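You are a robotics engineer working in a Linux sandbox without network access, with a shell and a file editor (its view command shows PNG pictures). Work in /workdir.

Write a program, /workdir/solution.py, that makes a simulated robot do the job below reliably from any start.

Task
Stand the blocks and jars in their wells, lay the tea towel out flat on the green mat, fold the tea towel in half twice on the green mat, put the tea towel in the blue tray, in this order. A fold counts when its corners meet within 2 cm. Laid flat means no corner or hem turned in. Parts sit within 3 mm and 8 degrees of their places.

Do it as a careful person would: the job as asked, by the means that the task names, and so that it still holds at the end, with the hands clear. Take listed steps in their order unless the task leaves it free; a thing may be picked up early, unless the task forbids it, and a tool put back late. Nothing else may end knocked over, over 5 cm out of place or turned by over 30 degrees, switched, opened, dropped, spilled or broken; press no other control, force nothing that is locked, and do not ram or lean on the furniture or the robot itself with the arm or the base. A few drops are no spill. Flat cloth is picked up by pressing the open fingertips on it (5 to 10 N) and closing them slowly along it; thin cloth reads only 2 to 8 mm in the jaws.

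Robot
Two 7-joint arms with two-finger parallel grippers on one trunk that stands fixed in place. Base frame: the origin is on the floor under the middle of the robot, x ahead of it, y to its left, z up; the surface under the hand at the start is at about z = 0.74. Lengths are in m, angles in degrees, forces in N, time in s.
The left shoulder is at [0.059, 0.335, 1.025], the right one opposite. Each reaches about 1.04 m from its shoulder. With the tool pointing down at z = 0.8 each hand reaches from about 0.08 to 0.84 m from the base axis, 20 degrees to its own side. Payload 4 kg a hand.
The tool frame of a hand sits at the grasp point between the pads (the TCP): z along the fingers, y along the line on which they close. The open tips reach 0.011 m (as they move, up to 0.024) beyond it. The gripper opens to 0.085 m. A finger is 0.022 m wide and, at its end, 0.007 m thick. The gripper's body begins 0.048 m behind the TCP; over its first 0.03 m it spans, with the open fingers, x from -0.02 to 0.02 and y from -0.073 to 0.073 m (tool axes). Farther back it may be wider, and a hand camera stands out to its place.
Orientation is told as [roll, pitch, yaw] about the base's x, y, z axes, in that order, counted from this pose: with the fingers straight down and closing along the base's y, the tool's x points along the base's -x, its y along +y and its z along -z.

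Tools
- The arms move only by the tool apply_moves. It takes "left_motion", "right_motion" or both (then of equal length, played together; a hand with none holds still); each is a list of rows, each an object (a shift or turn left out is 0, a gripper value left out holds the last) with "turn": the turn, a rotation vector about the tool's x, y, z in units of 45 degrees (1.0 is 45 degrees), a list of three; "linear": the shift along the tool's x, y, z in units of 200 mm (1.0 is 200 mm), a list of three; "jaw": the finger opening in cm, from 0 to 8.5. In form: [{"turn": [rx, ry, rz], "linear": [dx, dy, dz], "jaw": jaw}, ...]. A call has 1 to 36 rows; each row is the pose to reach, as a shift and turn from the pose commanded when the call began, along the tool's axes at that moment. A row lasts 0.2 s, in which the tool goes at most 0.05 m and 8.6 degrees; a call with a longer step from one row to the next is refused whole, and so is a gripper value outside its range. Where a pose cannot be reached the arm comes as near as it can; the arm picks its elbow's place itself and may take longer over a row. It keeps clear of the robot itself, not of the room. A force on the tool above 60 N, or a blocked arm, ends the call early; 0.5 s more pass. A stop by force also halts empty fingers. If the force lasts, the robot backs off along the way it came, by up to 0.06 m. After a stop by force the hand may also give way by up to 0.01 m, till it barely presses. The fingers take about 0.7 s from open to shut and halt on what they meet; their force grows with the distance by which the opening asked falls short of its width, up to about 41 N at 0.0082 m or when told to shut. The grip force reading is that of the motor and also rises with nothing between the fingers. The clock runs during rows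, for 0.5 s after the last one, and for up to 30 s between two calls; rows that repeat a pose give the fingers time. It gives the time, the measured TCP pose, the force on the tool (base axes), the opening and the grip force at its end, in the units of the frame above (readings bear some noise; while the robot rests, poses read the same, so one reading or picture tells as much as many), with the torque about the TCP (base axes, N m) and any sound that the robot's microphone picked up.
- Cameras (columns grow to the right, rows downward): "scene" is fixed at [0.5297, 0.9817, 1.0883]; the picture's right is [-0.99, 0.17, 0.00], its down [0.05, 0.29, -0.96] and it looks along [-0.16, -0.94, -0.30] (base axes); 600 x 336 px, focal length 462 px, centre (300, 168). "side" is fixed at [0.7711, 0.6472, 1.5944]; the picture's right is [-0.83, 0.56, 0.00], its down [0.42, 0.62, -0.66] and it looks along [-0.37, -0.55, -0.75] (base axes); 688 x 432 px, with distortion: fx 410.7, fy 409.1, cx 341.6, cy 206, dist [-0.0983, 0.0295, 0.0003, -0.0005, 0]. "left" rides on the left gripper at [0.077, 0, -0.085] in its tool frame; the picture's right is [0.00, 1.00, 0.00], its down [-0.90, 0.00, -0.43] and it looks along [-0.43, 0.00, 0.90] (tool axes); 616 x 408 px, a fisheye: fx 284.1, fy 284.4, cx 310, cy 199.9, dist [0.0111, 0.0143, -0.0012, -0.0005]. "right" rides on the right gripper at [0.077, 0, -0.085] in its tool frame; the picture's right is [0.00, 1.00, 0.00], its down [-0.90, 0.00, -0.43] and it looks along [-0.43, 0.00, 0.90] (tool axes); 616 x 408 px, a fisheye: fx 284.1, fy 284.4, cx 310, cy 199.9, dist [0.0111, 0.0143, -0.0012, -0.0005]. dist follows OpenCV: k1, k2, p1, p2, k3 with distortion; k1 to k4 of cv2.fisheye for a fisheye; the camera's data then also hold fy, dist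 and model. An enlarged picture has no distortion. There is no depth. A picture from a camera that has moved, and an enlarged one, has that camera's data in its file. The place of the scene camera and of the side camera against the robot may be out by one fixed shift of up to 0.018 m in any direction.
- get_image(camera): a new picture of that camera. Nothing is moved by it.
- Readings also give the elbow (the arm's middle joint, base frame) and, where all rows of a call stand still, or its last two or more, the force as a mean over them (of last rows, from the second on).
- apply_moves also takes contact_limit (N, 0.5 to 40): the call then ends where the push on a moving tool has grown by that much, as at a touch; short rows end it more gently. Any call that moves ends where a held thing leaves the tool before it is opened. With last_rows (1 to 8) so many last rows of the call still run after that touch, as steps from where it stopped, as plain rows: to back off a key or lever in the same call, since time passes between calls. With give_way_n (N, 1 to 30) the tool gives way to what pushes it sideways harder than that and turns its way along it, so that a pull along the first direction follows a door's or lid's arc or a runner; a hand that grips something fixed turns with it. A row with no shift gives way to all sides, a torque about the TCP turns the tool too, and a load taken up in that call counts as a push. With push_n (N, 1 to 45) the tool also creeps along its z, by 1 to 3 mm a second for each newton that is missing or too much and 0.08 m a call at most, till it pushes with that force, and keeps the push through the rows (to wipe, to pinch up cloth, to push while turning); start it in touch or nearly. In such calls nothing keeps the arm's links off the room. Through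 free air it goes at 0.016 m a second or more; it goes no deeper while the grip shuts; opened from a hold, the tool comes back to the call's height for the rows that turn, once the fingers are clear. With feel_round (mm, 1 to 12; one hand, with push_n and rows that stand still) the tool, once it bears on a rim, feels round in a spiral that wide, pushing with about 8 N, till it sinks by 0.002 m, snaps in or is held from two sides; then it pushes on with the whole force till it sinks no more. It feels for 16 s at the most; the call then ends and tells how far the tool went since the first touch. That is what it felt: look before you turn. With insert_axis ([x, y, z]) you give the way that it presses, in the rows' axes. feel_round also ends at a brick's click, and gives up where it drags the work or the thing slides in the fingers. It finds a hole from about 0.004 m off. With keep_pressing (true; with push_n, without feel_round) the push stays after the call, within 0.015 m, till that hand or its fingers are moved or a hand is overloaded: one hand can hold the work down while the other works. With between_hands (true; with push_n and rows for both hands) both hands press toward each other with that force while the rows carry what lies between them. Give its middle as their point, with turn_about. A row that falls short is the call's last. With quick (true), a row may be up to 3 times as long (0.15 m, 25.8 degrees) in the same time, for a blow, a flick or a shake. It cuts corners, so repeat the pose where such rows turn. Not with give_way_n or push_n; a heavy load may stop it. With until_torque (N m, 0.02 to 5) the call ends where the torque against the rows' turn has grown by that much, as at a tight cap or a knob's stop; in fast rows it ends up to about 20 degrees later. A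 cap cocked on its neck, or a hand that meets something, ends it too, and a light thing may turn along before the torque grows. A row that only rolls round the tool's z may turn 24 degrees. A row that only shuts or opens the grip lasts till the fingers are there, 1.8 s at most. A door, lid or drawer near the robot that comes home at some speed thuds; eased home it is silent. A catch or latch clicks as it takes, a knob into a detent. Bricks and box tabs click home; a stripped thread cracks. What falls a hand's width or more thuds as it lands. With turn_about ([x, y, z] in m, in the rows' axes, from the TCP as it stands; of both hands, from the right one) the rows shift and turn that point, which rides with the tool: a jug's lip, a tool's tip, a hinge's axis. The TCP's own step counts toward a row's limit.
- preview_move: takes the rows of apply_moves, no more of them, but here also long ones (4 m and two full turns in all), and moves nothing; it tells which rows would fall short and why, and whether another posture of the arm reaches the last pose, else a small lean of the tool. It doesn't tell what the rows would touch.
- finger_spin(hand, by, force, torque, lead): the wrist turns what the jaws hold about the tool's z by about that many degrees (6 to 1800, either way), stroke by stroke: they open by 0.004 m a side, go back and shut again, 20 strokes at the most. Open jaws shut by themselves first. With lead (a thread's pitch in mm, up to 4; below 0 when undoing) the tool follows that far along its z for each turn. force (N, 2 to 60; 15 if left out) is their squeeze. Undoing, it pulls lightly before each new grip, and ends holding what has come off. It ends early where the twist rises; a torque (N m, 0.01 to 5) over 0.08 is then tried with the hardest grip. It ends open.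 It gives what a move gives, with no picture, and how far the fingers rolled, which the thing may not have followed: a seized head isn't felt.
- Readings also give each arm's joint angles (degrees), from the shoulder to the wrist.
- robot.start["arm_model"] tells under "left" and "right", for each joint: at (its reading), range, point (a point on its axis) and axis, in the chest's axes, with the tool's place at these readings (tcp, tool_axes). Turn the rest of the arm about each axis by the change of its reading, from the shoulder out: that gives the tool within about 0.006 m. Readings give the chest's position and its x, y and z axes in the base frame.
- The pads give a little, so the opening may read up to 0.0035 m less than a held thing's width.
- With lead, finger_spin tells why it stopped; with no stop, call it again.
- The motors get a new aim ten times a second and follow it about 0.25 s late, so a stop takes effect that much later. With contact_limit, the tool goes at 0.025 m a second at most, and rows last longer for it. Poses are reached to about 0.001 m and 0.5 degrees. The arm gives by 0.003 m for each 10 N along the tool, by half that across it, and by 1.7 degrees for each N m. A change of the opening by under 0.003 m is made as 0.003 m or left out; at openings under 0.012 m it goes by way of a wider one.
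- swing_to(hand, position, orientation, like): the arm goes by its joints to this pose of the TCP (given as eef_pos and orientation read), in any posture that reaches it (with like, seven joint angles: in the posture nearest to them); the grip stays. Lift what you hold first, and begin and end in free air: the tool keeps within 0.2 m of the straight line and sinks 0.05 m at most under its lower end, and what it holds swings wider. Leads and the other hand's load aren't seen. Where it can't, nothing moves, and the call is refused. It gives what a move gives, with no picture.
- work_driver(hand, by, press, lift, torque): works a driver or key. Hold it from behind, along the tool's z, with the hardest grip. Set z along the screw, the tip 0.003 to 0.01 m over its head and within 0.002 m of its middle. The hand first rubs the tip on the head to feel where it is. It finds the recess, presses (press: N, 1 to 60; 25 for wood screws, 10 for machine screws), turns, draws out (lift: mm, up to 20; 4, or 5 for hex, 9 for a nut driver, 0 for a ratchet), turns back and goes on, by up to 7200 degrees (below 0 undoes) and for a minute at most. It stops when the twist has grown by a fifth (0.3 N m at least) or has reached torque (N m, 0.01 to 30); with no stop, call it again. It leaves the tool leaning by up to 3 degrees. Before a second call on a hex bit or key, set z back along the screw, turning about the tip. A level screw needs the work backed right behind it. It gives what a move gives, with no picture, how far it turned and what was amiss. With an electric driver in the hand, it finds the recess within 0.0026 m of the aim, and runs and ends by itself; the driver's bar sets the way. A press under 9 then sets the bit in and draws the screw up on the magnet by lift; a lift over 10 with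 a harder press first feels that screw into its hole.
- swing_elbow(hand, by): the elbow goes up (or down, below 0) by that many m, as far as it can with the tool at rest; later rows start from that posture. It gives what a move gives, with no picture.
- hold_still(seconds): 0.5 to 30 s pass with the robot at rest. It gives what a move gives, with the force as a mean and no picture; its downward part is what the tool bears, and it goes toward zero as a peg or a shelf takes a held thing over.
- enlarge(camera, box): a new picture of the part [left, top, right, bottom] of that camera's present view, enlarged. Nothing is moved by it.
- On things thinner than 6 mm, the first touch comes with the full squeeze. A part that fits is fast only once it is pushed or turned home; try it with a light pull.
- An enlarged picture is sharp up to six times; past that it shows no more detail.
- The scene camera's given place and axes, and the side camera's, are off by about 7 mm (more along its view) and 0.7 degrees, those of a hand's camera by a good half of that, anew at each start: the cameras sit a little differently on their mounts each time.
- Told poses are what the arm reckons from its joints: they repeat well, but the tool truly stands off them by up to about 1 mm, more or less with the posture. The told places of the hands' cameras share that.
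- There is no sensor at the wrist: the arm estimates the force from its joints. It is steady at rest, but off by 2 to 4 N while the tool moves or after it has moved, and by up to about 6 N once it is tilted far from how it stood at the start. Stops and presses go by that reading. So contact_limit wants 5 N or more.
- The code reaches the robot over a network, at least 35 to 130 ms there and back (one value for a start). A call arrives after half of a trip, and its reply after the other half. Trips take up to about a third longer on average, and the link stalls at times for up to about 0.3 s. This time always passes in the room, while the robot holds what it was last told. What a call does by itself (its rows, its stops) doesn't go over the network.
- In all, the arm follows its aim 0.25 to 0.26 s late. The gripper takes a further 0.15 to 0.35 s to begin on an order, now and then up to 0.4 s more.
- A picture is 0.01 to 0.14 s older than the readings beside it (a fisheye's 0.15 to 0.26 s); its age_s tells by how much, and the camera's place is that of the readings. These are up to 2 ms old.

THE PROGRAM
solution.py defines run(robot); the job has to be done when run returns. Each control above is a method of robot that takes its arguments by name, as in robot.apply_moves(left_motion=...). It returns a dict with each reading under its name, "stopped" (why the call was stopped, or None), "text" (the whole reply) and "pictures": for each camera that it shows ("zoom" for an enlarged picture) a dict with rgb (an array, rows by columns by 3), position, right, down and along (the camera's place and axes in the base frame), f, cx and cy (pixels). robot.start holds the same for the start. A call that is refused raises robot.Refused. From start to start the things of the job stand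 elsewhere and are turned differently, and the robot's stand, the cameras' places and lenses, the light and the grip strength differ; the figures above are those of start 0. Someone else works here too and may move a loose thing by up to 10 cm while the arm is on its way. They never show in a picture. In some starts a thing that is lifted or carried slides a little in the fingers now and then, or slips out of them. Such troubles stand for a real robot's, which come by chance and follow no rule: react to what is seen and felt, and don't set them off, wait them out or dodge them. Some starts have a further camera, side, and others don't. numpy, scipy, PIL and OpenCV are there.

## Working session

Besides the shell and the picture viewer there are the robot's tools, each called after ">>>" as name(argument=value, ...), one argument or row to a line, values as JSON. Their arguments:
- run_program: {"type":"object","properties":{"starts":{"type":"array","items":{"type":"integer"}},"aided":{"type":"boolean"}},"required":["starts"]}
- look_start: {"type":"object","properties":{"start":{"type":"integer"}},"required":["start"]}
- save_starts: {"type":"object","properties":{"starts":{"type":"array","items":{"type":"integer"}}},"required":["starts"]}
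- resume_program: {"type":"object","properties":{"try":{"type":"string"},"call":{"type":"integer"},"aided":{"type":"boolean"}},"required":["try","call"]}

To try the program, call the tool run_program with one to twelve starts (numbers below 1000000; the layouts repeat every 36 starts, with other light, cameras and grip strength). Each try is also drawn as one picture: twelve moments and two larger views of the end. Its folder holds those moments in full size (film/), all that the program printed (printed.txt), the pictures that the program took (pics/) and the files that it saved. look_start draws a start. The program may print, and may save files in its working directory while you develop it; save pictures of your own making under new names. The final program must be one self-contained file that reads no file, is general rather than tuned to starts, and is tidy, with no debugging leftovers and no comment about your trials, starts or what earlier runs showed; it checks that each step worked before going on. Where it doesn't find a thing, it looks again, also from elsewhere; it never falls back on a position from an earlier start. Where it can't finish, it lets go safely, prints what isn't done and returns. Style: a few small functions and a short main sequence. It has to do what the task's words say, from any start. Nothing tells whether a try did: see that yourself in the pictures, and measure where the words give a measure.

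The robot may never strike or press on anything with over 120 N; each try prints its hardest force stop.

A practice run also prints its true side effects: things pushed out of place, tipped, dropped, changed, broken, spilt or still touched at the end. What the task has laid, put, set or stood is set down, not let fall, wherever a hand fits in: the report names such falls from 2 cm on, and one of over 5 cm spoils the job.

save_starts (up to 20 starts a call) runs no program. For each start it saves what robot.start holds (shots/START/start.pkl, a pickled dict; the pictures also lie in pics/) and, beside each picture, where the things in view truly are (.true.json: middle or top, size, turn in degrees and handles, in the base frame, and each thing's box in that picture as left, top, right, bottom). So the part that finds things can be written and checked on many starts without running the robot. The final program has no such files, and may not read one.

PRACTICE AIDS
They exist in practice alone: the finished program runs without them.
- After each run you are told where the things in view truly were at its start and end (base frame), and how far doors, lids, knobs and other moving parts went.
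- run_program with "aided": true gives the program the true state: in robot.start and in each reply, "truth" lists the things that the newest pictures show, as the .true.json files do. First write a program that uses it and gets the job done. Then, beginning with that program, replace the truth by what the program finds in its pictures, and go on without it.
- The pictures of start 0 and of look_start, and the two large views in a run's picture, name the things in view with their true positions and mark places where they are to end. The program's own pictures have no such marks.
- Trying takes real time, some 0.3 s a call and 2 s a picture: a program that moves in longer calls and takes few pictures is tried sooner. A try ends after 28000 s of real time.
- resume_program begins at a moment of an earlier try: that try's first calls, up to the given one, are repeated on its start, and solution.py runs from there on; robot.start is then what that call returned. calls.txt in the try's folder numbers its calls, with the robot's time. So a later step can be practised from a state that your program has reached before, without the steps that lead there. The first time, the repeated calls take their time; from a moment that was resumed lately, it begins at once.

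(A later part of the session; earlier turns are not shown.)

View /workdir/v/m.png

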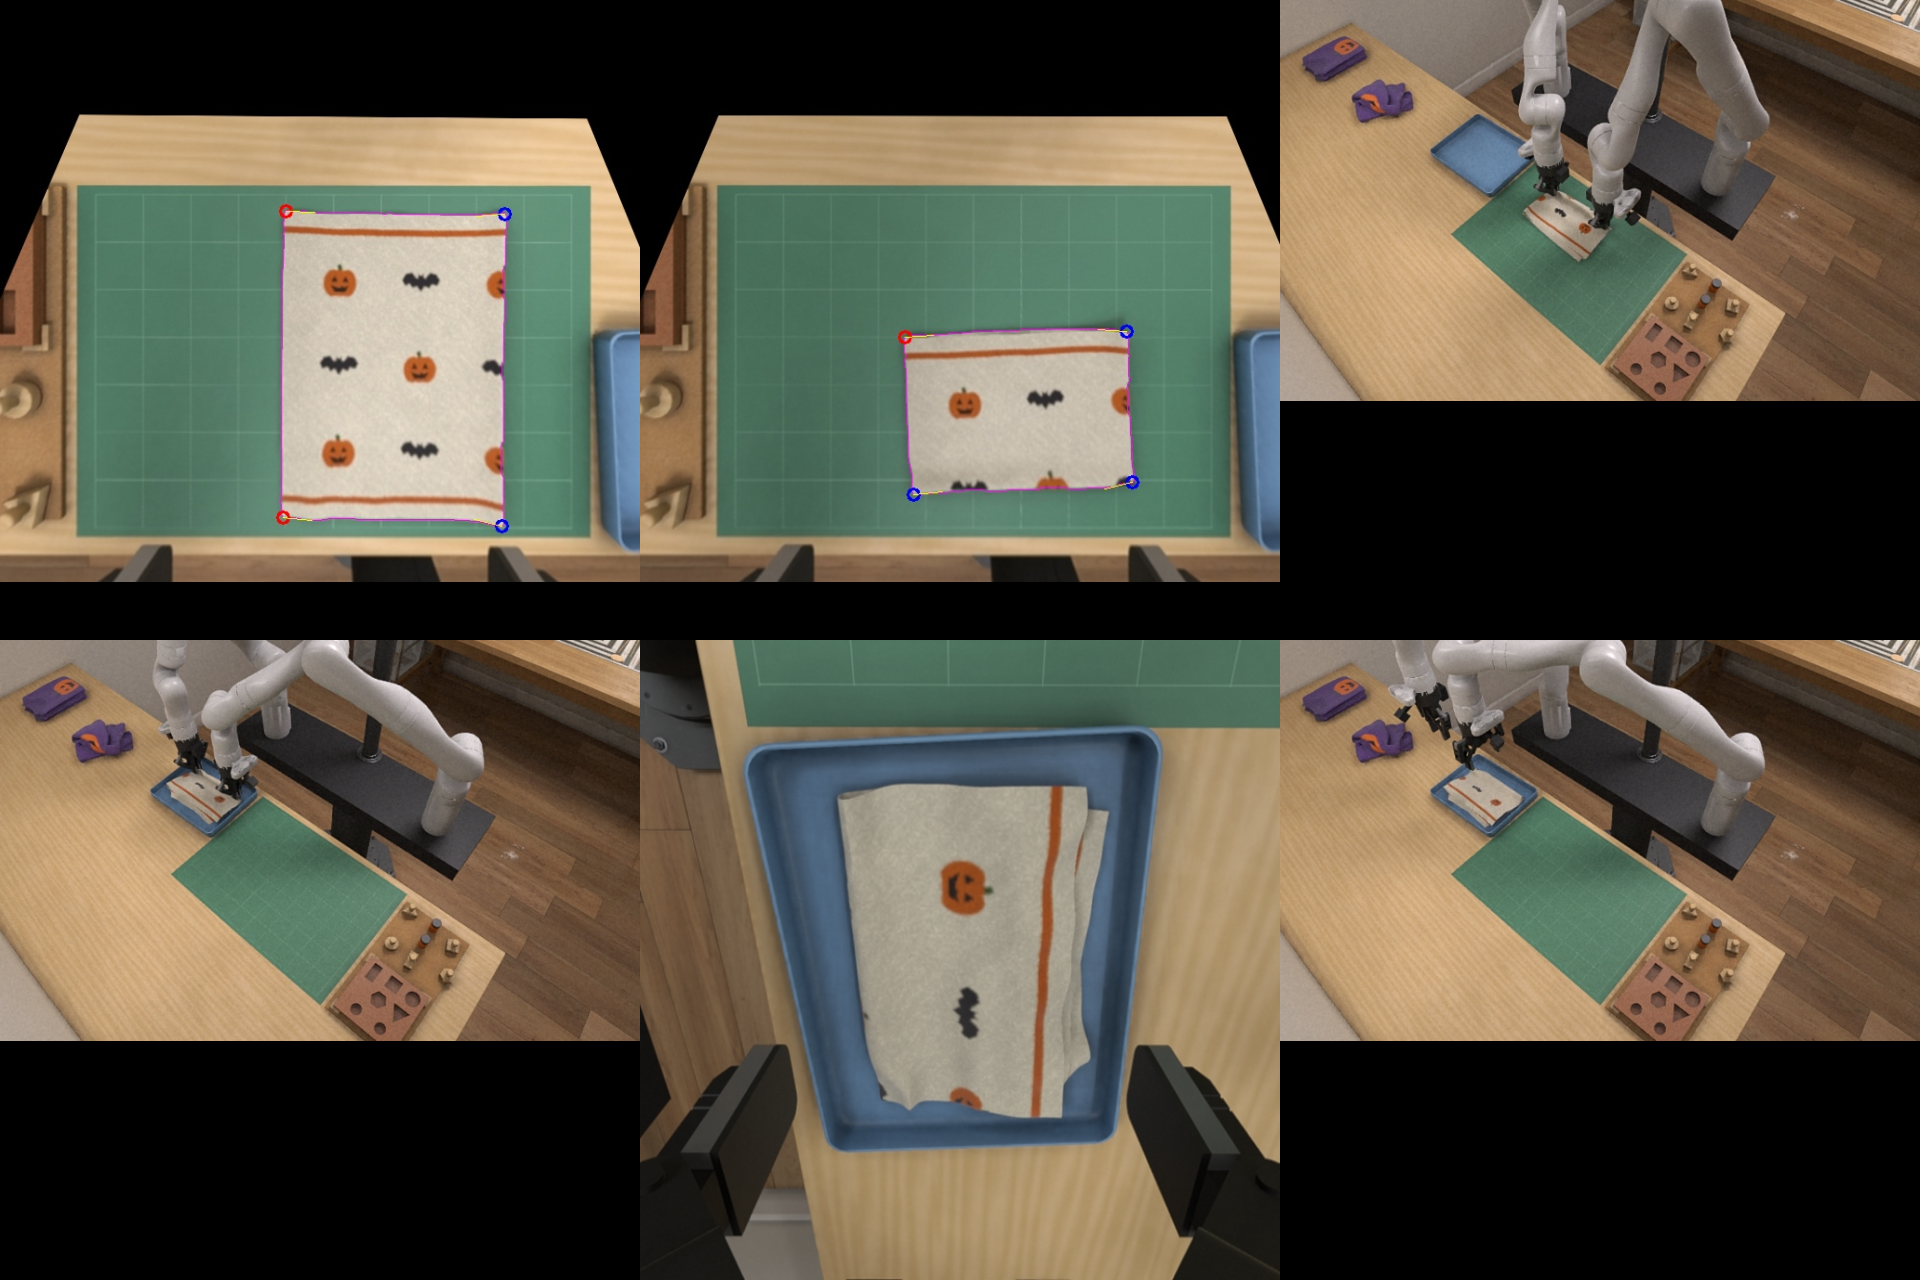

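```bash
cd /workdir; cat src/e2.py src/e3.py src/e4.py src/e5.py | cut -c1-220; grep -H "TOWEL tray\|TOWEL end\|FOLD" -A0 runs/0[01]*/log.txt | cut -c1-150 | head -40; grep -n "" runs/021_start49/calls.txt | sed -n '255,260p' | cut -c1-150
```

```text
def xlook(a,h,target,yaw,dist,half,tag,tilt=20.0,other={}):
    back=-direction(yaw)   # from target toward the camera
    cam=target+dist*at(back*np.sin(np.radians(tilt)),np.cos(np.radians(tilt)))
    p=Pose(cam,yaw,jaw=WIDE); p=p.moved(-p.axes@np.array([0.077,0,-0.085])); p=reachable(h,p)
    st=a.move({h:p,**other})
    q=a.pose(h); loc=q.axes.T@(target-q.pos)-np.array([0.077,0,-0.085])
    c=np.array([loc[1],loc@[-.903,0,-.43],loc@[-.43,0,.903]]); th=np.arctan2(np.hypot(c[0],c[1]),c[2])
    px=np.array([310,200])+284*th*unit(c[:2]); r=284*np.radians(half)
    box=[int(max(px[0]-r,0)),int(max(px[1]-r,0)),int(min(px[0]+r,616)),int(min(px[1]+r,408))]
    o=a.robot.enlarge(camera=h,box=box); z=o['pictures']['zoom']
    DATA[tag]=dict(z,tool=q.pos,axes=q.axes,box=box,rgb=None,n=a.robot.n); DATA['truth_'+tag]=o.get('truth')
    log(tag,st,box,z['f'],q.axes.T@(z['position']-q.pos),q.lean)
DATA={}
def run(robot):
    a=start_arms(robot)
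    T={t['name']:t for t in robot.start['truth']}; DATA['truth']=robot.start['truth']
    m=np.array(T['green mat']['top']); b=m+[0.01,0.375,0.009]
    park={'right':Pose(np.array([0.35,-0.35,1.05]),0)}
    for i,y in enumerate((0,-90,-180,-270)):
        xlook(a,'left',m,y,0.40,38,'L%d'%i,other=park if i==0 else {})
    for i,y in enumerate((-270,-180,-90,0)):
        xlook(a,'left',b+[-0.085,0,0.01],y,0.28,32,'B%d'%i)
        if i%2==0: xlook(a,'left',b+[0.085,0,0.018],y,0.22,27,'H%d'%i)
    a.go({'left':Pose(np.array([0.35,0.62,1.05]),0)}); log(a.reading['left_joint angles'],a.reading['right_joint angles'])
    for i,y in enumerate((0,-90,-180,-270)):
        xlook(a,'right',m,y,0.40,38,'R%d'%i)
    log(a.reading['left_joint angles'],a.reading['right_joint angles'])
    pickle.dump(DATA,open('data.pkl','wb'))
CAL=pickle.load(open('/workdir/runs/013_start0/cal.pkl','rb')); M=np.array([0.503,0.07])
PARK={'left':Pose(np.array([0.40,0.50,0.97]),-180),'right':Pose(np.array([0.40,-0.35,0.97]),-180)}
def survey(a):
    a.travel('right',PARK['right']); a.travel('left',Pose(at(M,1.04),-180,jaw=WIDE))
    o=a.robot.enlarge(camera='left',box=[130,0,490,300]); c=truth_towel(a)
    return TopView(View(o['pictures']['zoom'],*CAL['L']),M,(0.46,0.62)),c
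def blobs(top):
    red,blue=tints(top.rgb); g=top.rgb[...,1]
    cloth=ndimage.binary_fill_holes(largest(opened((red>0.22)&((blue>0)|(red>0.7))&(np.abs(top.xy-M)<[0.195,0.27]).all(2),3)))
    ink=((red>0.7)&(blue<0)|(g<100)&(red>0.2))&cloth
    lab,n=ndimage.label(ndimage.binary_fill_holes(ink))
    B=[top.xy[lab==i] for i in range(1,n+1)]
    return cloth,np.array([P.mean(0) for P in B if len(P)>200 and np.ptp(P,axis=0).max()<0.05])
def edge(top,cloth,p,d):
    s=np.arange(0,0.3,0.001); v=top.read(cloth,p+s[:,None]*d); return p+d*s[np.argmax(v<0.5)]

def drape(a,end,way,hang,floor=0.0,lead=0.09):
    """end: mid of hands at end"""
    P={h:a.pose(h) for h in HANDS}; mid=(P['left'].pos+P['right'].pos)/2
    top=0.765+hang+0.025+floor
    pts=[at(end-way*(hang+lead),top),at(end-way*(hang+lead-0.10),top-0.05),at(end-way*0.04,0.79+floor),at(end,0.769+floor)]
    a.go({h:reachable(h,P[h].moved(pts[0]-mid)) for h in HANDS},step=0.03); a.rest(); truth_towel(a)
    a.go({h:[reachable(h,P[h].moved(p-mid)) for p in pts[1:]] for h in HANDS},step=0.02)
def release(a,w=0.03):
    a.set_jaws({h:w for h in HANDS}); xlift(a,0.08)
def pinch2(a,P,w):
    for h in HANDS: a.travel(h,P[h].moved(UP*0.01))
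    a.go(P,step=0.005)
    a.play({h:[replace(a.pose(h),jaw=w*j) for j in (1,1,.66,.33,0)] for h in HANDS},push_n=7)
def run(robot):
    a=start_arms(robot)
    drape(a,np.array([0.495,0.12]),np.array([0,1.]),0.21); release(a)
    top,c=survey(a); cloth,B=blobs(top); log(B)
    Q=top.xy[cloth]; (cx,cy),(sx,sy),ang=cv2.minAreaRect(Q.astype(np.float32)*1000); ctr=np.array([cx,cy])/1000
    e=direction(wrap(ang,90)+90); n=-left_of(e); ends=[]
    for s in (1,-1):
        p=edge(top,cloth,ctr,s*e)-s*e*0.017; p=(edge(top,cloth,p,n)+edge(top,cloth,p,-n))/2; ends.append(p)
    log('ends',*ends,sx,sy,ang)
    w=0.055
    pinch2(a,{'left':Pose(at(ends[0],0.763),heading(e)-180,jaw=w),'right':Pose(at(ends[1],0.763),heading(e)-360,jaw=w)},w)
    a.go({h:a.pose(h).moved(UP*0.18) for h in HANDS},step=0.03); truth_towel(a)
    drape(a,np.array([0.43,ctr[1]]),np.array([-1.,0]),0.14); release(a)
    top,c=survey(a)
START=int(os.getcwd().split('start')[-1]); VAR={'inset':0.029 if START%2 else 0.017}
def run(robot):
    arms=start_arms(robot); eyes,mat=set_up_eyes(arms)
    w=TowelWork(arms,eyes,mat)
    try:
        t=w.flatten(); log('== FLAT'); w.fold_across(t); t=w.survey(); log('== FOLD1'); w.fold_again(t); w.survey(); log('== FOLD2'); w.into_tray()
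    except Exception as e:
        import traceback; log(traceback.format_exc()[-500:])
START=int(os.getcwd().split('start')[-1]); VAR={'inset':0.029, 'across':START%2}
def run(robot):
    arms=start_arms(robot); eyes,mat=set_up_eyes(arms)
    w=TowelWork(arms,eyes,mat); w.last_way=mat.ahead
    for k in range(5):
        try:
            towel=w.survey()
            if k==4: break
            hems = towel.true_hems() or towel.long_hems()[:1]
            if hems and towel.area > 0.06:
                log('== hem'); w.lay_by_hem(min(hems, key=lambda hem: (hem[0].place + hem[1].place) @ w.last_way))
            else:
                log('== pull'); w.pull_out(towel)
        except Trouble as e:
            import traceback; log('TROUBLE',e,[f.name for f in traceback.extract_tb(e.__traceback__)][1:])
            try: w.release()
            except Trouble: pass
runs/017_start2/log.txt:    t=w.flatten(); log('== FLAT'); w.fold_across(t); t=w.survey(); log('== FOLD1'); w.fold_again(t); w.survey(); log('== FOLD2
--
runs/018_start0/log.txt:w.flatten(); log('== FLAT'); w.fold_across(t); t=w.survey(); log('== FOLD1'); w.fold_again(t); w.survey(); log('== FOLD2'); w.
--
runs/018_start1/log.txt:w.flatten(); log('== FLAT'); w.fold_across(t); t=w.survey(); log('== FOLD1'); w.fold_again(t); w.survey(); log('== FOLD2'); w.
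--
runs/018_start28/log.txt:w.flatten(); log('== FLAT'); w.fold_across(t); t=w.survey(); log('== FOLD1'); w.fold_again(t); w.survey(); log('== FOLD2'); w
```

```bash
cd /workdir; wc -l runs/021_start49/calls.txt; sed -n '1,3p;210,220p' runs/021_start49/calls.txt | cut -c1-150; grep CAL runs/021_start49/log.txt; grep -v "^#" runs/021_start4/log.txt | grep -i -B12 -A6 "TROUBLE" | cut -c1-170
```

```text
239 runs/021_start49/calls.txt
1 6.8 s swing_to
2 13.0 s swing_to
3 13.1 s enlarge
210 447.2 s apply_moves
211 452.5 s swing_to
212 453.8 s apply_moves
213 453.9 s enlarge
214 460.6 s swing_to
215 460.7 s enlarge
216 467.3 s swing_to
217 467.4 s enlarge
218 472.9 s swing_to
219 473.9 s apply_moves
220 481.8 s swing_to
CAL [-0.3023, -0.1699, -0.0048] [0.001, 0.0021, -0.0077, 0.5025, 0.12, -0.0549] 0.0002
CAL [-0.4531, -0.2528, -0.3038] [0.0053, 0.0025, 0.0011, 0.5025, 0.12, -0.055] 0.0003
felt [-5.3467, 1.2177, 11.218]
firm/slipped 0.1186 0.3112
held 168 squar tilt 14 sc 0.31 | squar tilt 29 d [3.3, -2.0, 7.0] yaw -0.7 | slid [5.4, -1.2, 1.3] [-0.0, 13.8, 0.7]
holder [1.0239, -0.5555, -0.0] 0.0812 0.1439
lowered [0.6335, 0.6345, 9.7925] [3.8, -1.2, 2.3]
felt [0.3593, 1.9751, 7.0766]
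firm/slipped 0.1953 0.422
held 174 squar tilt 20 sc 0.42 | squar tilt 22 d [-0.4, -0.2, 0.7] yaw 0.1 | slid [-5.1, 1.7, 5.4] [-0.1, 19.4, -2.6]
holder [0.7759, -1.2847, 0.0005] -0.6962 0.27
lowered [-0.0822, 0.4263, 11.5775] [1.4, -1.8, 4.0]
felt [0.8558, 0.155, 5.5015]
lowered [-0.127, 0.2751, 10.5165] [0.0, 0.0, 2.8]
TROUBLE the square block does not go into its well
loose 196 ink j tilt 92 sc 0.62 | ink j tilt 90 d [-0.3, -0.1, -0.7] yaw -0.8
PLAN ink jar 110 (-268, [-1.0, 37.0]) (-90, [-0.0, -37.0])
hover 199 ink j tilt 92 sc 0.44 | ink j tilt 90 d [-0.2, -0.9, 0.2] yaw -0.7
firm/slipped 0.362 0.415
held 204 ink j tilt 91 sc 0.41 | ink j tilt 90 d [0.4, -3.7, -1.2] yaw -0.6 | slid [-2.0, 0.7, 2.9] [0.3, 1.1, -0.1]
lowered [0.2535, -0.0698, -1.4309] [0.6, -0.9, 5.9]
--
survey 286 squar tilt 24 sc 0.47 | squar tilt 25 d [-0.3, -0.2, 1.4] yaw 0.5
loose 292 squar tilt 25 sc 0.47 | squar tilt 25 d [-0.0, 0.1, 2.3] yaw 3.4
PLAN square block 30 (-106, [-0.0, -25.0]) (-182, [-0.0, -0.0])
hover 295 squar tilt 25 sc 0.48 | squar tilt 25 d [-0.0, 0.5, 1.5] yaw 2.8
firm/slipped 0.291 0.2801
held 300 squar tilt 0 sc 0.29 | squar tilt 1 d [0.6, 0.6, 0.6] yaw -0.2 | slid [0.0, -0.7, 0.1] [0.0, -0.1, 0.3]
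holder [-0.4637, 0.9281, 0.0006] 0.0061 0.388
lowered [-0.0943, -0.2552, 11.629] [0.7, -0.4, 0.4]
felt [-3.7083, 4.1781, 0.4198]
loose 315 ink j tilt 85 sc 0.53 | ink j tilt 90 d [-0.7, 0.3, -1.1] yaw 1.2
PLAN ink jar 110 (-91, [-0.0, -40.0]) (-90, [-0.0, -40.0])
hover 318 ink j tilt 85 sc 0.35 | ink j tilt 90 d [0.2, -0.2, 1.8] yaw 0.5
TROUBLE the arm did not arrive (stopped in row 8 (left hand): the held thing left the tool; the commanded pose is now the measured one)
survey 335 ink j tilt 3 sc 0.52 | ink j tilt 180 d [-0.4, -0.2, 0.8] yaw -1.7
loose 341 ink j tilt 2 sc 0.52 | ink j tilt 180 d [-0.6, -0.3, 1.0] yaw 13.8
PLAN ink jar 30 (-162, [-0.0, 0.0]) (-176, [-0.0, -0.0])
hover 344 ink j tilt 0 sc 0.50 | ink j tilt 180 d [-0.5, -0.2, -0.1] yaw 8.9
firm/slipped 0.3837 0.4195
held 349 ink j tilt 0 sc 0.38 | ink j tilt 180 d [-2.0, -0.1, -0.2] yaw 12.2 | slid [-1.6, 0.0, -0.0] [-0.1, 0.1, -3.2]
```

```bash
cd /workdir; grep -v "^#" runs/021_start4/log.txt | grep -v "^survey\|^firm" | sed -n '14,200p' | cut -c1-150 | awk 'NR<=100'; ls runs/021_start4/*.jpg | tr '\n' ' ' | sed 's#runs/021_start4/##g'
```

```text
lowered [0.4066, 0.215, -0.5375] [-0.3, 1.4, 4.7]
felt [0.4066, 0.215, -0.5375]
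loose 86 oblon tilt 0 sc 0.55 | oblon tilt 0 d [-0.2, -0.3, -0.1] yaw -0.1
PLAN oblong block 30 (-164, [-0.0, 0.0]) (-172, [-0.0, -0.0])
hover 89 oblon tilt 0 sc 0.44 | oblon tilt 0 d [-0.0, -0.5, 0.3] yaw 0.2
held 94 oblon tilt 0 sc 0.32 | oblon tilt 1 d [-0.5, 0.5, -0.0] yaw -2.4 | slid [-0.3, -0.9, 0.0] [-0.0, 0.1, 2.4]
holder [-0.1289, -0.2327, 0.0013] -0.1336 0.5687
lowered [0.4275, -0.0605, 10.569] [0.4, -0.2, 1.1]
felt [-1.1732, 1.0032, -2.0452]
loose 109 ink j tilt 1 sc 0.55 | ink j tilt 0 d [-0.6, -0.5, 0.6] yaw 11.1
PLAN ink jar 30 (-159, [-0.0, 0.0]) (-172, [-0.0, -0.0])
hover 112 ink j tilt 0 sc 0.51 | ink j tilt 0 d [-1.1, -0.6, -0.1] yaw 5.7
held 117 ink j tilt 0 sc 0.43 | ink j tilt 0 d [-1.2, -0.8, -2.1] yaw -2.1 | slid [-1.2, -0.8, 1.8] [0.1, -0.0, 8.0]
holder [-1.5438, -0.9332, 0.0021] -0.0599 0.5661
lowered [0.3684, -0.0022, 9.1568] [0.0, -0.2, 0.8]
felt [-1.7628, -1.2357, -2.9425]
loose 132 three tilt 1 sc 0.49 | three tilt 0 d [-0.3, 0.2, 0.6] yaw -0.0
PLAN three-sided block 30 (-176, [-10.0, -1.0]) (-182, [-10.0, 0.0])
hover 135 three tilt 0 sc 0.46 | three tilt 0 d [-1.6, 0.2, -0.0] yaw -0.0
held 140 three tilt 4 sc 0.43 | three tilt 1 d [-3.9, -0.5, -1.9] yaw 0.6 | slid [-2.3, -0.8, 3.1] [0.5, 4.3, -1.1]
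holder [0.9386, -0.4824, 0.0012] 0.1801 0.4959
lowered [-0.2952, -0.0249, -2.1867] [-1.0, 0.6, 3.8]
felt [-0.2952, -0.0249, -2.1867]
loose 154 squar tilt 1 sc 0.53 | squar tilt 0 d [-0.3, -0.2, -0.2] yaw 0.0
PLAN square block 30 (-143, [-8.0, -6.0]) (-211, [-9.0, 5.0])
hover 157 squar tilt 0 sc 0.46 | squar tilt 0 d [-0.6, -0.5, 0.1] yaw 0.0
held 162 squar tilt 1 sc 0.27 | squar tilt 6 d [-1.5, -0.7, 13.2] yaw 1.8 | slid [5.0, -0.4, 1.9] [0.4, 0.5, 9.6]
holder [-0.0495, -0.3834, 0.0005] -0.3915 0.2939
lowered [-7.0521, 0.847, 14.0988] [0.6, 0.0, 4.3]
felt [-5.3467, 1.2177, 11.218]
held 168 squar tilt 14 sc 0.31 | squar tilt 29 d [3.3, -2.0, 7.0] yaw -0.7 | slid [5.4, -1.2, 1.3] [-0.0, 13.8, 0.7]
holder [1.0239, -0.5555, -0.0] 0.0812 0.1439
lowered [0.6335, 0.6345, 9.7925] [3.8, -1.2, 2.3]
felt [0.3593, 1.9751, 7.0766]
held 174 squar tilt 20 sc 0.42 | squar tilt 22 d [-0.4, -0.2, 0.7] yaw 0.1 | slid [-5.1, 1.7, 5.4] [-0.1, 19.4, -2.6]
holder [0.7759, -1.2847, 0.0005] -0.6962 0.27
lowered [-0.0822, 0.4263, 11.5775] [1.4, -1.8, 4.0]
felt [0.8558, 0.155, 5.5015]
lowered [-0.127, 0.2751, 10.5165] [0.0, 0.0, 2.8]
TROUBLE the square block does not go into its well
loose 196 ink j tilt 92 sc 0.62 | ink j tilt 90 d [-0.3, -0.1, -0.7] yaw -0.8
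PLAN ink jar 110 (-268, [-1.0, 37.0]) (-90, [-0.0, -37.0])
hover 199 ink j tilt 92 sc 0.44 | ink j tilt 90 d [-0.2, -0.9, 0.2] yaw -0.7
held 204 ink j tilt 91 sc 0.41 | ink j tilt 90 d [0.4, -3.7, -1.2] yaw -0.6 | slid [-2.0, 0.7, 2.9] [0.3, 1.1, -0.1]
lowered [0.2535, -0.0698, -1.4309] [0.6, -0.9, 5.9]
loose 218 ink j tilt 85 sc 0.56 | ink j tilt 90 d [-0.7, -0.1, -1.2] yaw -0.7
PLAN ink jar 110 (-90, [-0.0, -40.0]) (-90, [-0.0, -40.0])
hover 221 ink j tilt 85 sc 0.34 | ink j tilt 90 d [-0.1, -0.5, 1.7] yaw -0.5
held 226 ink j tilt 89 sc 0.44 | ink j tilt 90 d [0.2, -0.1, -0.3] yaw -0.0 | slid [2.1, 0.3, 1.6] [0.3, -4.2, -0.1]
lowered [0.2733, -0.1815, -0.6963] [-0.2, -0.1, 7.1]
loose 240 ink j tilt 90 sc 0.56 | ink j tilt 90 d [-0.3, -0.8, -0.8] yaw -0.1
PLAN ink jar 110 (-90, [-0.0, -45.0]) (-90, [-0.0, -45.0])
hover 243 ink j tilt 90 sc 0.41 | ink j tilt 90 d [0.5, -1.1, 0.1] yaw -0.0
held 248 ink j tilt 90 sc 0.43 | ink j tilt 90 d [-0.0, -0.8, 0.3] yaw -0.1 | slid [0.3, -0.5, 0.0] [0.0, 0.1, 0.2]
lowered [0.5113, 0.028, -0.3431] [-1.2, 0.1, 3.4]
loose 262 ink j tilt 90 sc 0.54 | ink j tilt 90 d [-0.6, -0.4, -0.6] yaw -0.0
PLAN ink jar 110 (-89, [0.0, -45.0]) (-90, [0.0, -45.0])
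hover 265 ink j tilt 90 sc 0.42 | ink j tilt 90 d [0.4, -0.0, 0.1] yaw 0.1
held 270 ink j tilt 90 sc 0.43 | ink j tilt 90 d [-0.1, -0.2, 0.1] yaw 0.3 | slid [-0.7, -0.7, 0.0] [0.0, 0.1, -0.9]
lowered [-0.2565, 0.3925, -0.1158] [-0.5, -0.5, 2.9]
loose 292 squar tilt 25 sc 0.47 | squar tilt 25 d [-0.0, 0.1, 2.3] yaw 3.4
PLAN square block 30 (-106, [-0.0, -25.0]) (-182, [-0.0, -0.0])
hover 295 squar tilt 25 sc 0.48 | squar tilt 25 d [-0.0, 0.5, 1.5] yaw 2.8
held 300 squar tilt 0 sc 0.29 | squar tilt 1 d [0.6, 0.6, 0.6] yaw -0.2 | slid [0.0, -0.7, 0.1] [0.0, -0.1, 0.3]
holder [-0.4637, 0.9281, 0.0006] 0.0061 0.388
lowered [-0.0943, -0.2552, 11.629] [0.7, -0.4, 0.4]
felt [-3.7083, 4.1781, 0.4198]
loose 315 ink j tilt 85 sc 0.53 | ink j tilt 90 d [-0.7, 0.3, -1.1] yaw 1.2
PLAN ink jar 110 (-91, [-0.0, -40.0]) (-90, [-0.0, -40.0])
hover 318 ink j tilt 85 sc 0.35 | ink j tilt 90 d [0.2, -0.2, 1.8] yaw 0.5
TROUBLE the arm did not arrive (stopped in row 8 (left hand): the held thing left the tool; the commanded pose is now the measured one)
loose 341 ink j tilt 2 sc 0.52 | ink j tilt 180 d [-0.6, -0.3, 1.0] yaw 13.8
PLAN ink jar 30 (-162, [-0.0, 0.0]) (-176, [-0.0, -0.0])
hover 344 ink j tilt 0 sc 0.50 | ink j tilt 180 d [-0.5, -0.2, -0.1] yaw 8.9
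held 349 ink j tilt 0 sc 0.38 | ink j tilt 180 d [-2.0, -0.1, -0.2] yaw 12.2 | slid [-1.6, 0.0, -0.0] [-0.1, 0.1, -3.2]
holder [-1.0407, 0.7649, 0.0001] 0.0305 0.2804
lowered [0.2607, 0.8867, -1.1491] [0.1, 0.4, 1.6]
felt [0.2607, 0.8867, -1.1491]
WELL round block [0.6535, -0.125, -0.867] 0.5745 0.5098
WELL six-sided block [0.4213, 0.0501, -1.039] 0.9931 0.5298
WELL oblong block [-0.5669, -0.1035, -1.0232] 1.3045 0.5663
WELL ink jar [-2.9479, 2.5772, 0.0434] 6.9726 0.5221
WELL three-sided block [1.001, -0.2853, 0.2626] 1.5731 0.4975
WELL square block [0.5457, -0.1977, -0.6474] 0.4395 0.5651
WELL ink jar [2.0753, 1.2513, -0.8795] 3.62 0.4851
p036_survey.jpg p042_loose.jpg p045_hover.jpg p050_held.jpg p064_loose.jpg p067_hover.jpg p072_held.jpg p086_loose.jpg p089_hover.jpg p094_held.jpg p109_loose.jpg p112_hover.jpg p117_held.jpg p132_loose.jpg p135_hover.jpg p140_held.jpg p154_loose.jpg p157_hover.jpg p162_held.jpg p168_held.jpg p174_held.jpg p196_loose.jpg p199_hover.jpg p204_held.jpg p218_loose.jpg p221_hover.jpg p226_held.jpg p240_loose.jpg p243_hover.jpg p248_held.jpg p262_loose.jpg p265_hover.jpg p270_held.jpg p286_survey.jpg p292_loose.jpg p295_hover.jpg p300_held.jpg p315_loose.jpg p318_hover.jpg p335_survey.jpg p341_loose.jpg p344_hover.jpg p349_held.jpg p363_wells.jpg 
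```

```bash
cd /workdir; cat src/seeing.py
```

```text
# ---------------------------------------------------------------- seeing the parts

RUBBER, BASE_HEIGHT, HEAD_HEIGHT, HEAD_RADIUS = 0.0028, 0.015, 0.032, 0.008
KNOB = ((0.0063, 0.017), (0.0063, 0.0225), (0.008, 0.0265), (0.008, 0.032), (0.008, 0.037), (0.0072, 0.039), (0.005, 0.04))
JAR_RADIUS, LID_HEIGHT, JAR_HEIGHT = 0.012, 0.0325, 0.042
HOLDER_SIZE, HOLDER_TOP, WELL_DEPTH, PLAY = np.array([0.15, 0.16]), 0.767, 0.011, 0.0008
BOARD_SIZE, BOARD_TOP, BOARD_OFFSET = np.array([0.345, 0.19]), 0.749, np.array([-0.085, 0.0])


def regular(sides, inradius):
    """A regular polygon with one side square to -x, counter-clockwise."""
    angles = 180 + (np.arange(sides) + 0.5) * 360 / sides
    return direction(angles).T * inradius / np.cos(np.pi / sides)


def oblong(length, width):
    return regular(4, 0.5) * [length, width]


def wall_normals(polygon):
    return -np.array([left_of(unit(b - a)) for a, b in zip(polygon, np.roll(polygon, -1, axis=0))])


def prism(polygon, bottom, top):
    """The faces of an upright prism, each as its outward normal and its offset."""
    walls = [(*normal, 0, normal @ corner) for normal, corner in zip(wall_normals(polygon), polygon)]
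    return np.array(walls + [(0, 0, 1, top), (0, 0, -1, -bottom)])


def rim_edges(polygon, z, facing, spacing=0.004):
    """Samples along a level polygon: point, tangent and the normals of the two faces that meet there."""
    for a, b in zip(polygon, np.roll(polygon, -1, axis=0)):
        count, along = max(1, round(np.linalg.norm(b - a) / spacing)), unit(b - a)
        wall = at(-left_of(along), 0)
        for share in (np.arange(count) + 0.5) / count:
            yield at(a + (b - a) * share, z), at(along, 0), wall, facing * UP if facing else wall


def corner_edges(polygon, heights):
    for before, corner, after in zip(np.roll(polygon, 1, axis=0), polygon, np.roll(polygon, -1, axis=0)):
        for z in heights:
            yield at(corner, z), UP, at(-left_of(unit(corner - before)), 0), at(-left_of(unit(after - corner)), 0)


def turned_surface(profile):
    """Samples of a surface of revolution. They have no tangent and count where they are seen edge-on."""
    for a, b in zip(np.array(profile), np.array(profile[1:])):
        (radius, z), (outward, upward) = (a + b) / 2, -left_of(unit(b - a))
        for radial in direction(np.arange(0, 360, 20)).T:
            yield at(radius * radial, z), np.zeros(3), at(outward * radial, upward), at(outward * radial, upward)


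class Model:
    """A thing in its own frame: the prisms that it fills, and samples of the edges that it shows."""

    def __init__(self, solids, *edges):
        self.solids, self.samples = solids, np.array([edge for group in edges for edge in group])
        self.points, self.tangents, self.normals = self.samples[:, 0], self.samples[:, 1], self.samples[:, 2:]
        self.smooth = ~self.tangents.any(1)

    def above(self, height):
        return Model(self.solids, self.samples[self.points[:, 2] > height])

    def sighted(self, view, turns, places):
        """For many poses at once, the samples that the view shows: pose, sample, pixel and the edge's normal."""
        rays = np.einsum("mji,mj->mi", turns, view.origin - places)[:, None] - self.points
        facing = np.einsum("mni,nki->mnk", rays, self.normals).max(2) / np.linalg.norm(rays[:, :1], axis=2)
        pose, index = np.nonzero(np.where(self.smooth, np.abs(facing) < 0.17, facing > 0.05))
        across = np.where(self.smooth[index, None], self.normals[index, 0], np.cross(self.tangents[index], rays[pose, index]))
        pixels = view.project(np.einsum("kij,kj->ki", turns[pose], self.points[index]) + places[pose])
        normals = np.einsum("kij,kj->ki", turns[pose], across) @ view.axes[:, :2]
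        shown = sample(view.clear, pixels) > 0.5
        normals /= 1e-12 + np.linalg.norm(normals, axis=1, keepdims=True)
        return pose[shown], index[shown], pixels[shown], normals[shown]

    def support(self, views, turns, places, blur):
        """How well, from 0 to 1, the views' edges bear out each of many poses, give or take `blur` metres."""
        total, count = np.zeros(len(places)), np.full(len(places), 10.0)
        for view in views:
            pose, _, pixels, normals = self.sighted(view, turns, places)
            edges = view.edges(max(0.6, round(blur * view.pixels_at(places[0]) * 2) / 2))
            total += np.bincount(pose, (sample(edges, pixels) * doubled(normals)).sum(1), len(places))
            count += np.bincount(pose, minlength=len(places))
        return total / count

    def matches(self, view, axes, place, reach):
        """Samples with the picture's strongest edge within `reach` pixels across: point, pixel, normal, weight."""
        _, index, pixels, normals = self.sighted(view, axes[None], place[None])
        steps = np.linspace(-reach, reach, 21)
        slopes = sample(view.slopes, pixels[:, None] + steps[:, None] * normals[:, None]).reshape(-1, 21, 2, 3)
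        strength = np.linalg.norm(np.einsum("nsdc,nd->nsc", slopes, normals), axis=2)
        peaks = (strength[:, 1:-1] >= strength[:, :-2]) & (strength[:, 1:-1] > strength[:, 2:])
        best = 1 + np.argmax(peaks * np.sqrt(strength[:, 1:-1]) * (1 - 0.6 * (steps[1:-1] / reach) ** 2), axis=1)
        rows = np.arange(len(best))
        before, top, after = (strength[rows, best + k] for k in (-1, 0, 1))
        offset = steps[best] + reach / 20 * np.clip((after - before) / np.maximum(2 * top - before - after, 1e-9), -1, 1)
        weight = peaks.any(1) * top ** 2 / (EDGE_FLOOR ** 2 + (slopes[rows, best] ** 2).sum((1, 2)))
        return self.points[index], pixels + offset[:, None] * normals, normals, weight

    def misfits(self, views, axes, place, reach):
        """A function that gives, for a pose near this one, the distances in pixels to the matching edges."""
        found = [self.matches(view, axes, place, reach * view.pixels_at(place)) for view in views]
        return lambda axes, place: np.concatenate([
            weight * softened(((view.project(points @ axes.T + place) - pixels) * normals).sum(1), 0.2 * reach * view.pixels_at(place))
            for view, (points, pixels, normals, weight) in zip(views, found)])


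@dataclass
class Kind:
    """A kind of part: its foot, the turn after which it looks the same, and its wells in the holder's frame."""
    name: str
    foot: np.ndarray
    period: float
    wells: tuple

    def __post_init__(self):
        self.is_jar = len(self.wells) > 1
        if self.is_jar:
            self.handle_height, self.handle_width = JAR_HEIGHT - 0.009, 2 * JAR_RADIUS
            self.model = Model([prism(self.foot, 0, JAR_HEIGHT)], rim_edges(self.foot, 0, -1),
                               rim_edges(self.foot, LID_HEIGHT, 0), rim_edges(self.foot * 0.96, JAR_HEIGHT, 1),
                               turned_surface([(JAR_RADIUS, z) for z in np.linspace(0, LID_HEIGHT, 6)]))
        else:
            self.handle_height, self.handle_width = HEAD_HEIGHT, 2 * HEAD_RADIUS
            walls = corner_edges(self.foot, (0.007, 0.012)) if self.period > 30 else turned_surface(
                [(0.017, z) for z in (0.002, 0.008, BASE_HEIGHT)])
            self.model = Model([prism(self.foot, 0, BASE_HEIGHT), prism(regular(8, HEAD_RADIUS), BASE_HEIGHT, 0.04)],
                               rim_edges(self.foot, 0, -1), rim_edges(self.foot, RUBBER, 0),
                               rim_edges(self.foot, BASE_HEIGHT, 1), walls, turned_surface(KNOB))


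KINDS = (Kind("oblong block", oblong(0.042, 0.020), 180, ((-0.042, -0.052),)),
         Kind("square block", regular(4, 0.015), 90, ((-0.048, 0.0),)),
         Kind("round block", regular(16, 0.0167), 22.5, ((-0.048, 0.052),)),
         Kind("six-sided block", regular(6, 0.016), 60, ((0.002, -0.008),)),
         Kind("three-sided block", regular(3, 0.0115), 120, ((-0.0035, 0.045),)),
         Kind("ink jar", regular(12, JAR_RADIUS), 30, ((0.05, 0.03), (0.05, -0.035))))
WELLS = [(kind, well) for kind in KINDS for well in kind.wells]


def well_rim(kind, well):
    both = wall_normals(kind.foot) + np.roll(wall_normals(kind.foot), 1, axis=0)
    return kind.foot + well + 2 * PLAY * both / (both ** 2).sum(1, keepdims=True)


def holder_model(wells):
    """The holder with these wells empty, on its board between the board's corner stops, on the table."""
    solids = [prism(oblong(*HOLDER_SIZE), -1, 0), prism(oblong(*HOLDER_SIZE + 0.018), -1, -0.01),
              prism(oblong(*BOARD_SIZE) + BOARD_OFFSET, -1, BOARD_TOP - HOLDER_TOP),
              prism(oblong(3, 3), -1, TABLE_Z - HOLDER_TOP)]
    return Model(solids, rim_edges(oblong(*HOLDER_SIZE), 0, 1, 0.008),
                 *(rim_edges(well_rim(kind, well)[::-1], 0, 1) for kind, well in wells))


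@dataclass
class Thing:
    """A part, or the holder, as it stands: `place` is the middle of a part's foot or of the holder's top."""
    model: Model
    axes: np.ndarray
    place: np.ndarray
    kind: Kind = None

    @property
    def tilt(self):
        return np.degrees(np.arccos(np.clip(self.axes[2, 2], -1, 1)))

    @property
    def middle(self):
        return self.point(0.015 * UP)

    def point(self, local):
        return self.place + np.asarray(local) @ self.axes.T

    def local(self, points):
        return (points - self.place) @ self.axes

    def gap_to(self, points):
        """About how far the points lie outside it."""
        local = self.local(points)
        return np.min([(local @ faces[:, :3].T - faces[:, 3]).max(-1) for faces in self.model.solids], axis=0)

    def score(self, views):
        return self.model.support(views, self.axes[None], self.place[None], 0.0003)[0]

    def changes(self, amounts, frame):
        """Axes and places after shifts and turns along the frame's axes; the turns are about a block's head."""
        axes, pivot = turn(amounts[..., 3:] @ frame.T) @ self.axes, UP * HEAD_HEIGHT * (self.kind is not None)
        return axes, self.point(pivot) + amounts[..., :3] @ frame.T - axes @ pivot

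    def searched(self, views, leeway, frame=np.eye(3)):
        """The pose, within about the leeway of three shifts and three turns, that the views bear out best."""
        random, best = np.random.default_rng(0), np.zeros((1, 6))
        for spread, blur in ((1.0, 0.0015), (0.5, 0.001), (0.25, 0.0006)):
            trials = np.vstack([best, best[random.integers(len(best), size=300)] + random.normal(size=(300, 6)) * spread])
            scores = self.model.support(views, *self.changes(trials * leeway, frame), blur)
            best = trials[np.argsort(0.005 * (trials ** 2).sum(1) - scores)[:8]]
        return Thing(self.model, *self.changes(best[0] * leeway, frame), self.kind)

    def fitted(self, views, leeway, frame=np.eye(3), reaches=(0.003, 0.002, 0.001, 0.001)):
        """The pose nearby, within the leeway of three shifts and three turns, at which the edges fit the views best."""
        leeway, change = np.array(leeway), np.zeros(6)
        for reach in reaches:
            misfits = self.model.misfits(views, *self.changes(change, frame), reach)
            change = least_squares(lambda change: np.concatenate([misfits(*self.changes(change, frame)), change / leeway]),
                                   change, x_scale=np.minimum(leeway, [0.001] * 3 + [0.05] * 3), max_nfev=8).x
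        return Thing(self.model, *self.changes(change, frame), self.kind)


LOOSE = (0.004, 0.004, 0.004, 0.3, 0.3, 0.3)
SLIDING = (0.004, 0.004, 0.00002, 0.0002, 0.0002, 0.3)


def holder_in(view, middle):
    """The holder, found by its reddish top and the pattern of its wells, or None."""
    top = TopView(view, middle, (0.6, 0.6), HOLDER_TOP)
    red, blue = tints(cv2.GaussianBlur(top.rgb, (0, 0), 1.5))
    labels, _ = ndimage.label(opened((red > 0.65) & (red < 1.1) & (red + blue > 0.55), 5))
    options = []
    for patch in (labels == label for label in 1 + np.flatnonzero(np.bincount(labels.ravel())[1:] > 5000)):
        middle, size, angle = cv2.minAreaRect(np.float32(top.place(outline(patch)) * 1000))
        options += [Thing(holder_model(WELLS), about_z(angle + quarter), at(np.array(middle) / 1000, HOLDER_TOP))
                    .searched([view], (0.006, 0.006, 0, 0, 0, 0.04)).fitted([view], SLIDING)
                    for quarter in range(0, 360, 90) if max(size) < 230]
    holder = max(options, key=lambda option: option.score([view]), default=None)
    return holder if holder and holder.score([view]) > 0.3 else None


def peaks_in(values, grid, apart, count):
    """The grid points of the highest values that lie some way apart."""
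    values, grid = values.ravel().copy(), grid.reshape(-1, 3)
    for _ in range(count):
        best = grid[np.argmax(values)]
        yield best, values.max()
        values[np.linalg.norm(grid - best, axis=1) < apart] = -np.inf


def orange_in(view):
    red, blue = tints(view.rgb)
    return np.float32(red - blue > 1.55)


def seeds(views, middle, size):
    """Likely places of the blocks' heads, which look round from all sides, and of the jars' orange bodies."""
    sides = [np.arange(-side / 2, side / 2, 0.002) for side in size]
    grid = np.stack(np.meshgrid(*sides, np.arange(0.007, 0.064, 0.004)), -1) + at(middle, TABLE_Z)
    roundness, colour, count = np.zeros((3,) + grid.shape[:-1])
    for view in views:
        pixels, radius = view.project(grid), HEAD_RADIUS * view.pixels_at(grid)
        shown, radii = sample(view.clear, pixels), np.geomspace(*np.percentile(radius, [2, 98]), 5)
        nearest = np.abs(radius[..., None] - radii).argmin(-1)
        for i, ring in enumerate(radii):
            roundness += shown * (nearest == i) * sample(view.rings(ring), pixels)
        colour += shown * sample(cv2.GaussianBlur(orange_in(view), (0, 0), 0.7 * radii[2]), pixels)
        count += shown
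    count = np.maximum(count, 0.7 * len(views))
    many = round(40 * size[0])
    return list(peaks_in(roundness / count, grid, 0.015, many)), list(peaks_in(colour / count, grid, 0.03, many // 3))


def trial_turns(period):
    """Turns that cover the ways in which a part with this period may stand or lie."""
    leans = [tilt * direction(way) for tilt in (0, 12, 24, 36, 50, 65, 78, 90, 102)
             for way in np.linspace(0, 360, max(1, round(28 * np.sin(np.radians(tilt)))), endpoint=False)]
    spins = np.array([about_z(spin) for spin in (np.arange(0, period, 12) if period > 30 else [0])])
    return np.concatenate([leaning(lean) @ spins for lean in leans])


def gaps_below(points, holder):
    """How far each set of points floats over what lies beneath it; in a well it may lie lower."""
    over_wells = (np.abs(holder.local(points.mean(-2))[..., :2]) < HOLDER_SIZE / 2).all(-1)
    gaps = holder.gap_to(points).min(-1)
    return np.clip(0, gaps, gaps + WELL_DEPTH * over_wells)


def best_pose(kind, seed, views, holder):
    """The pose of a part of this kind, with its head or its body near the seed, that the views bear out best."""
    random, pivot = np.random.default_rng(0), UP * (0.016 if kind.is_jar else HEAD_HEIGHT)
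    turns = trial_turns(kind.period)
    middles = np.tile(seed, (len(turns), 1))
    for spread, keep, brood in ((1.0, 12, 20), (0.6, 6, 25), (0.3, 3, 30), (0.0, 1, 1)):
        gaps = gaps_below((kind.model.points[::3] - pivot) @ turns.transpose(0, 2, 1) + middles[:, None], holder)
        if kind.is_jar and spread == 1:
            middles, gaps = middles - gaps[:, None] * UP, 0 * gaps
        near = np.argsort(np.abs(gaps))[:max(40, (np.abs(gaps) < 0.006).sum())]
        turns, middles = turns[near], middles[near]
        scores = kind.model.support(views, turns, middles - turns @ pivot, 0.0006 + 0.0009 * spread)
        best = np.repeat(np.argsort(15 * np.abs(gaps[near]) - scores)[:keep], brood)
        noise = random.normal(size=(len(best), 6)) * spread * (np.arange(len(best)) % brood > 0)[:, None]
        turns, middles = turn(0.09 * noise[:, :3]) @ turns[best], middles[best] + 0.0015 * noise[:, 3:]
    part = Thing(kind.model, turns[0], middles[0] - turns[0] @ pivot, kind)
    return (lid_end_up(part, views) if kind.is_jar else part).fitted(views, LOOSE, reaches=(0.002, 0.001))


def lid_end_up(jar, views):
    """The jar, turned end for end if its orange shows where its lid should be."""
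    ends = jar.point(np.outer([0.004, JAR_HEIGHT - 0.004], UP))
    foot, lid = sum(sample(orange_in(view), view.project(ends)) for view in views)
    return replace(jar, axes=jar.axes @ FINGERS_DOWN, place=jar.point(JAR_HEIGHT * UP)) if lid > foot + 0.5 else jar


def parts_in(views, holder, middle, size, kinds, known):
    """The parts of the given kinds (one may be listed twice) that the views show in a region, besides the known ones."""
    heads, bodies = ([seed for seed, strength in found if strength > least
                      and all(part.gap_to(seed) > 0.004 for part in known)]
                     for found, least in zip(seeds(views, middle, size), (0.08, 0.25)))
    found = [best_pose(kind, seed, views, holder) for kind in {kind.name: kind for kind in kinds}.values()
             for seed in (bodies if kind.is_jar else heads)]
    parts, wanted = [], [kind.name for kind in kinds]
    for part in sorted(found, key=lambda part: -part.score(views)):
        free = all(np.linalg.norm(part.middle - other.middle) > 0.018 for other in parts + known)
        if part.kind.name in wanted and free and part.score(views) > 0.22:
            wanted.remove(part.kind.name)
            parts.append(part)
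    return parts
```

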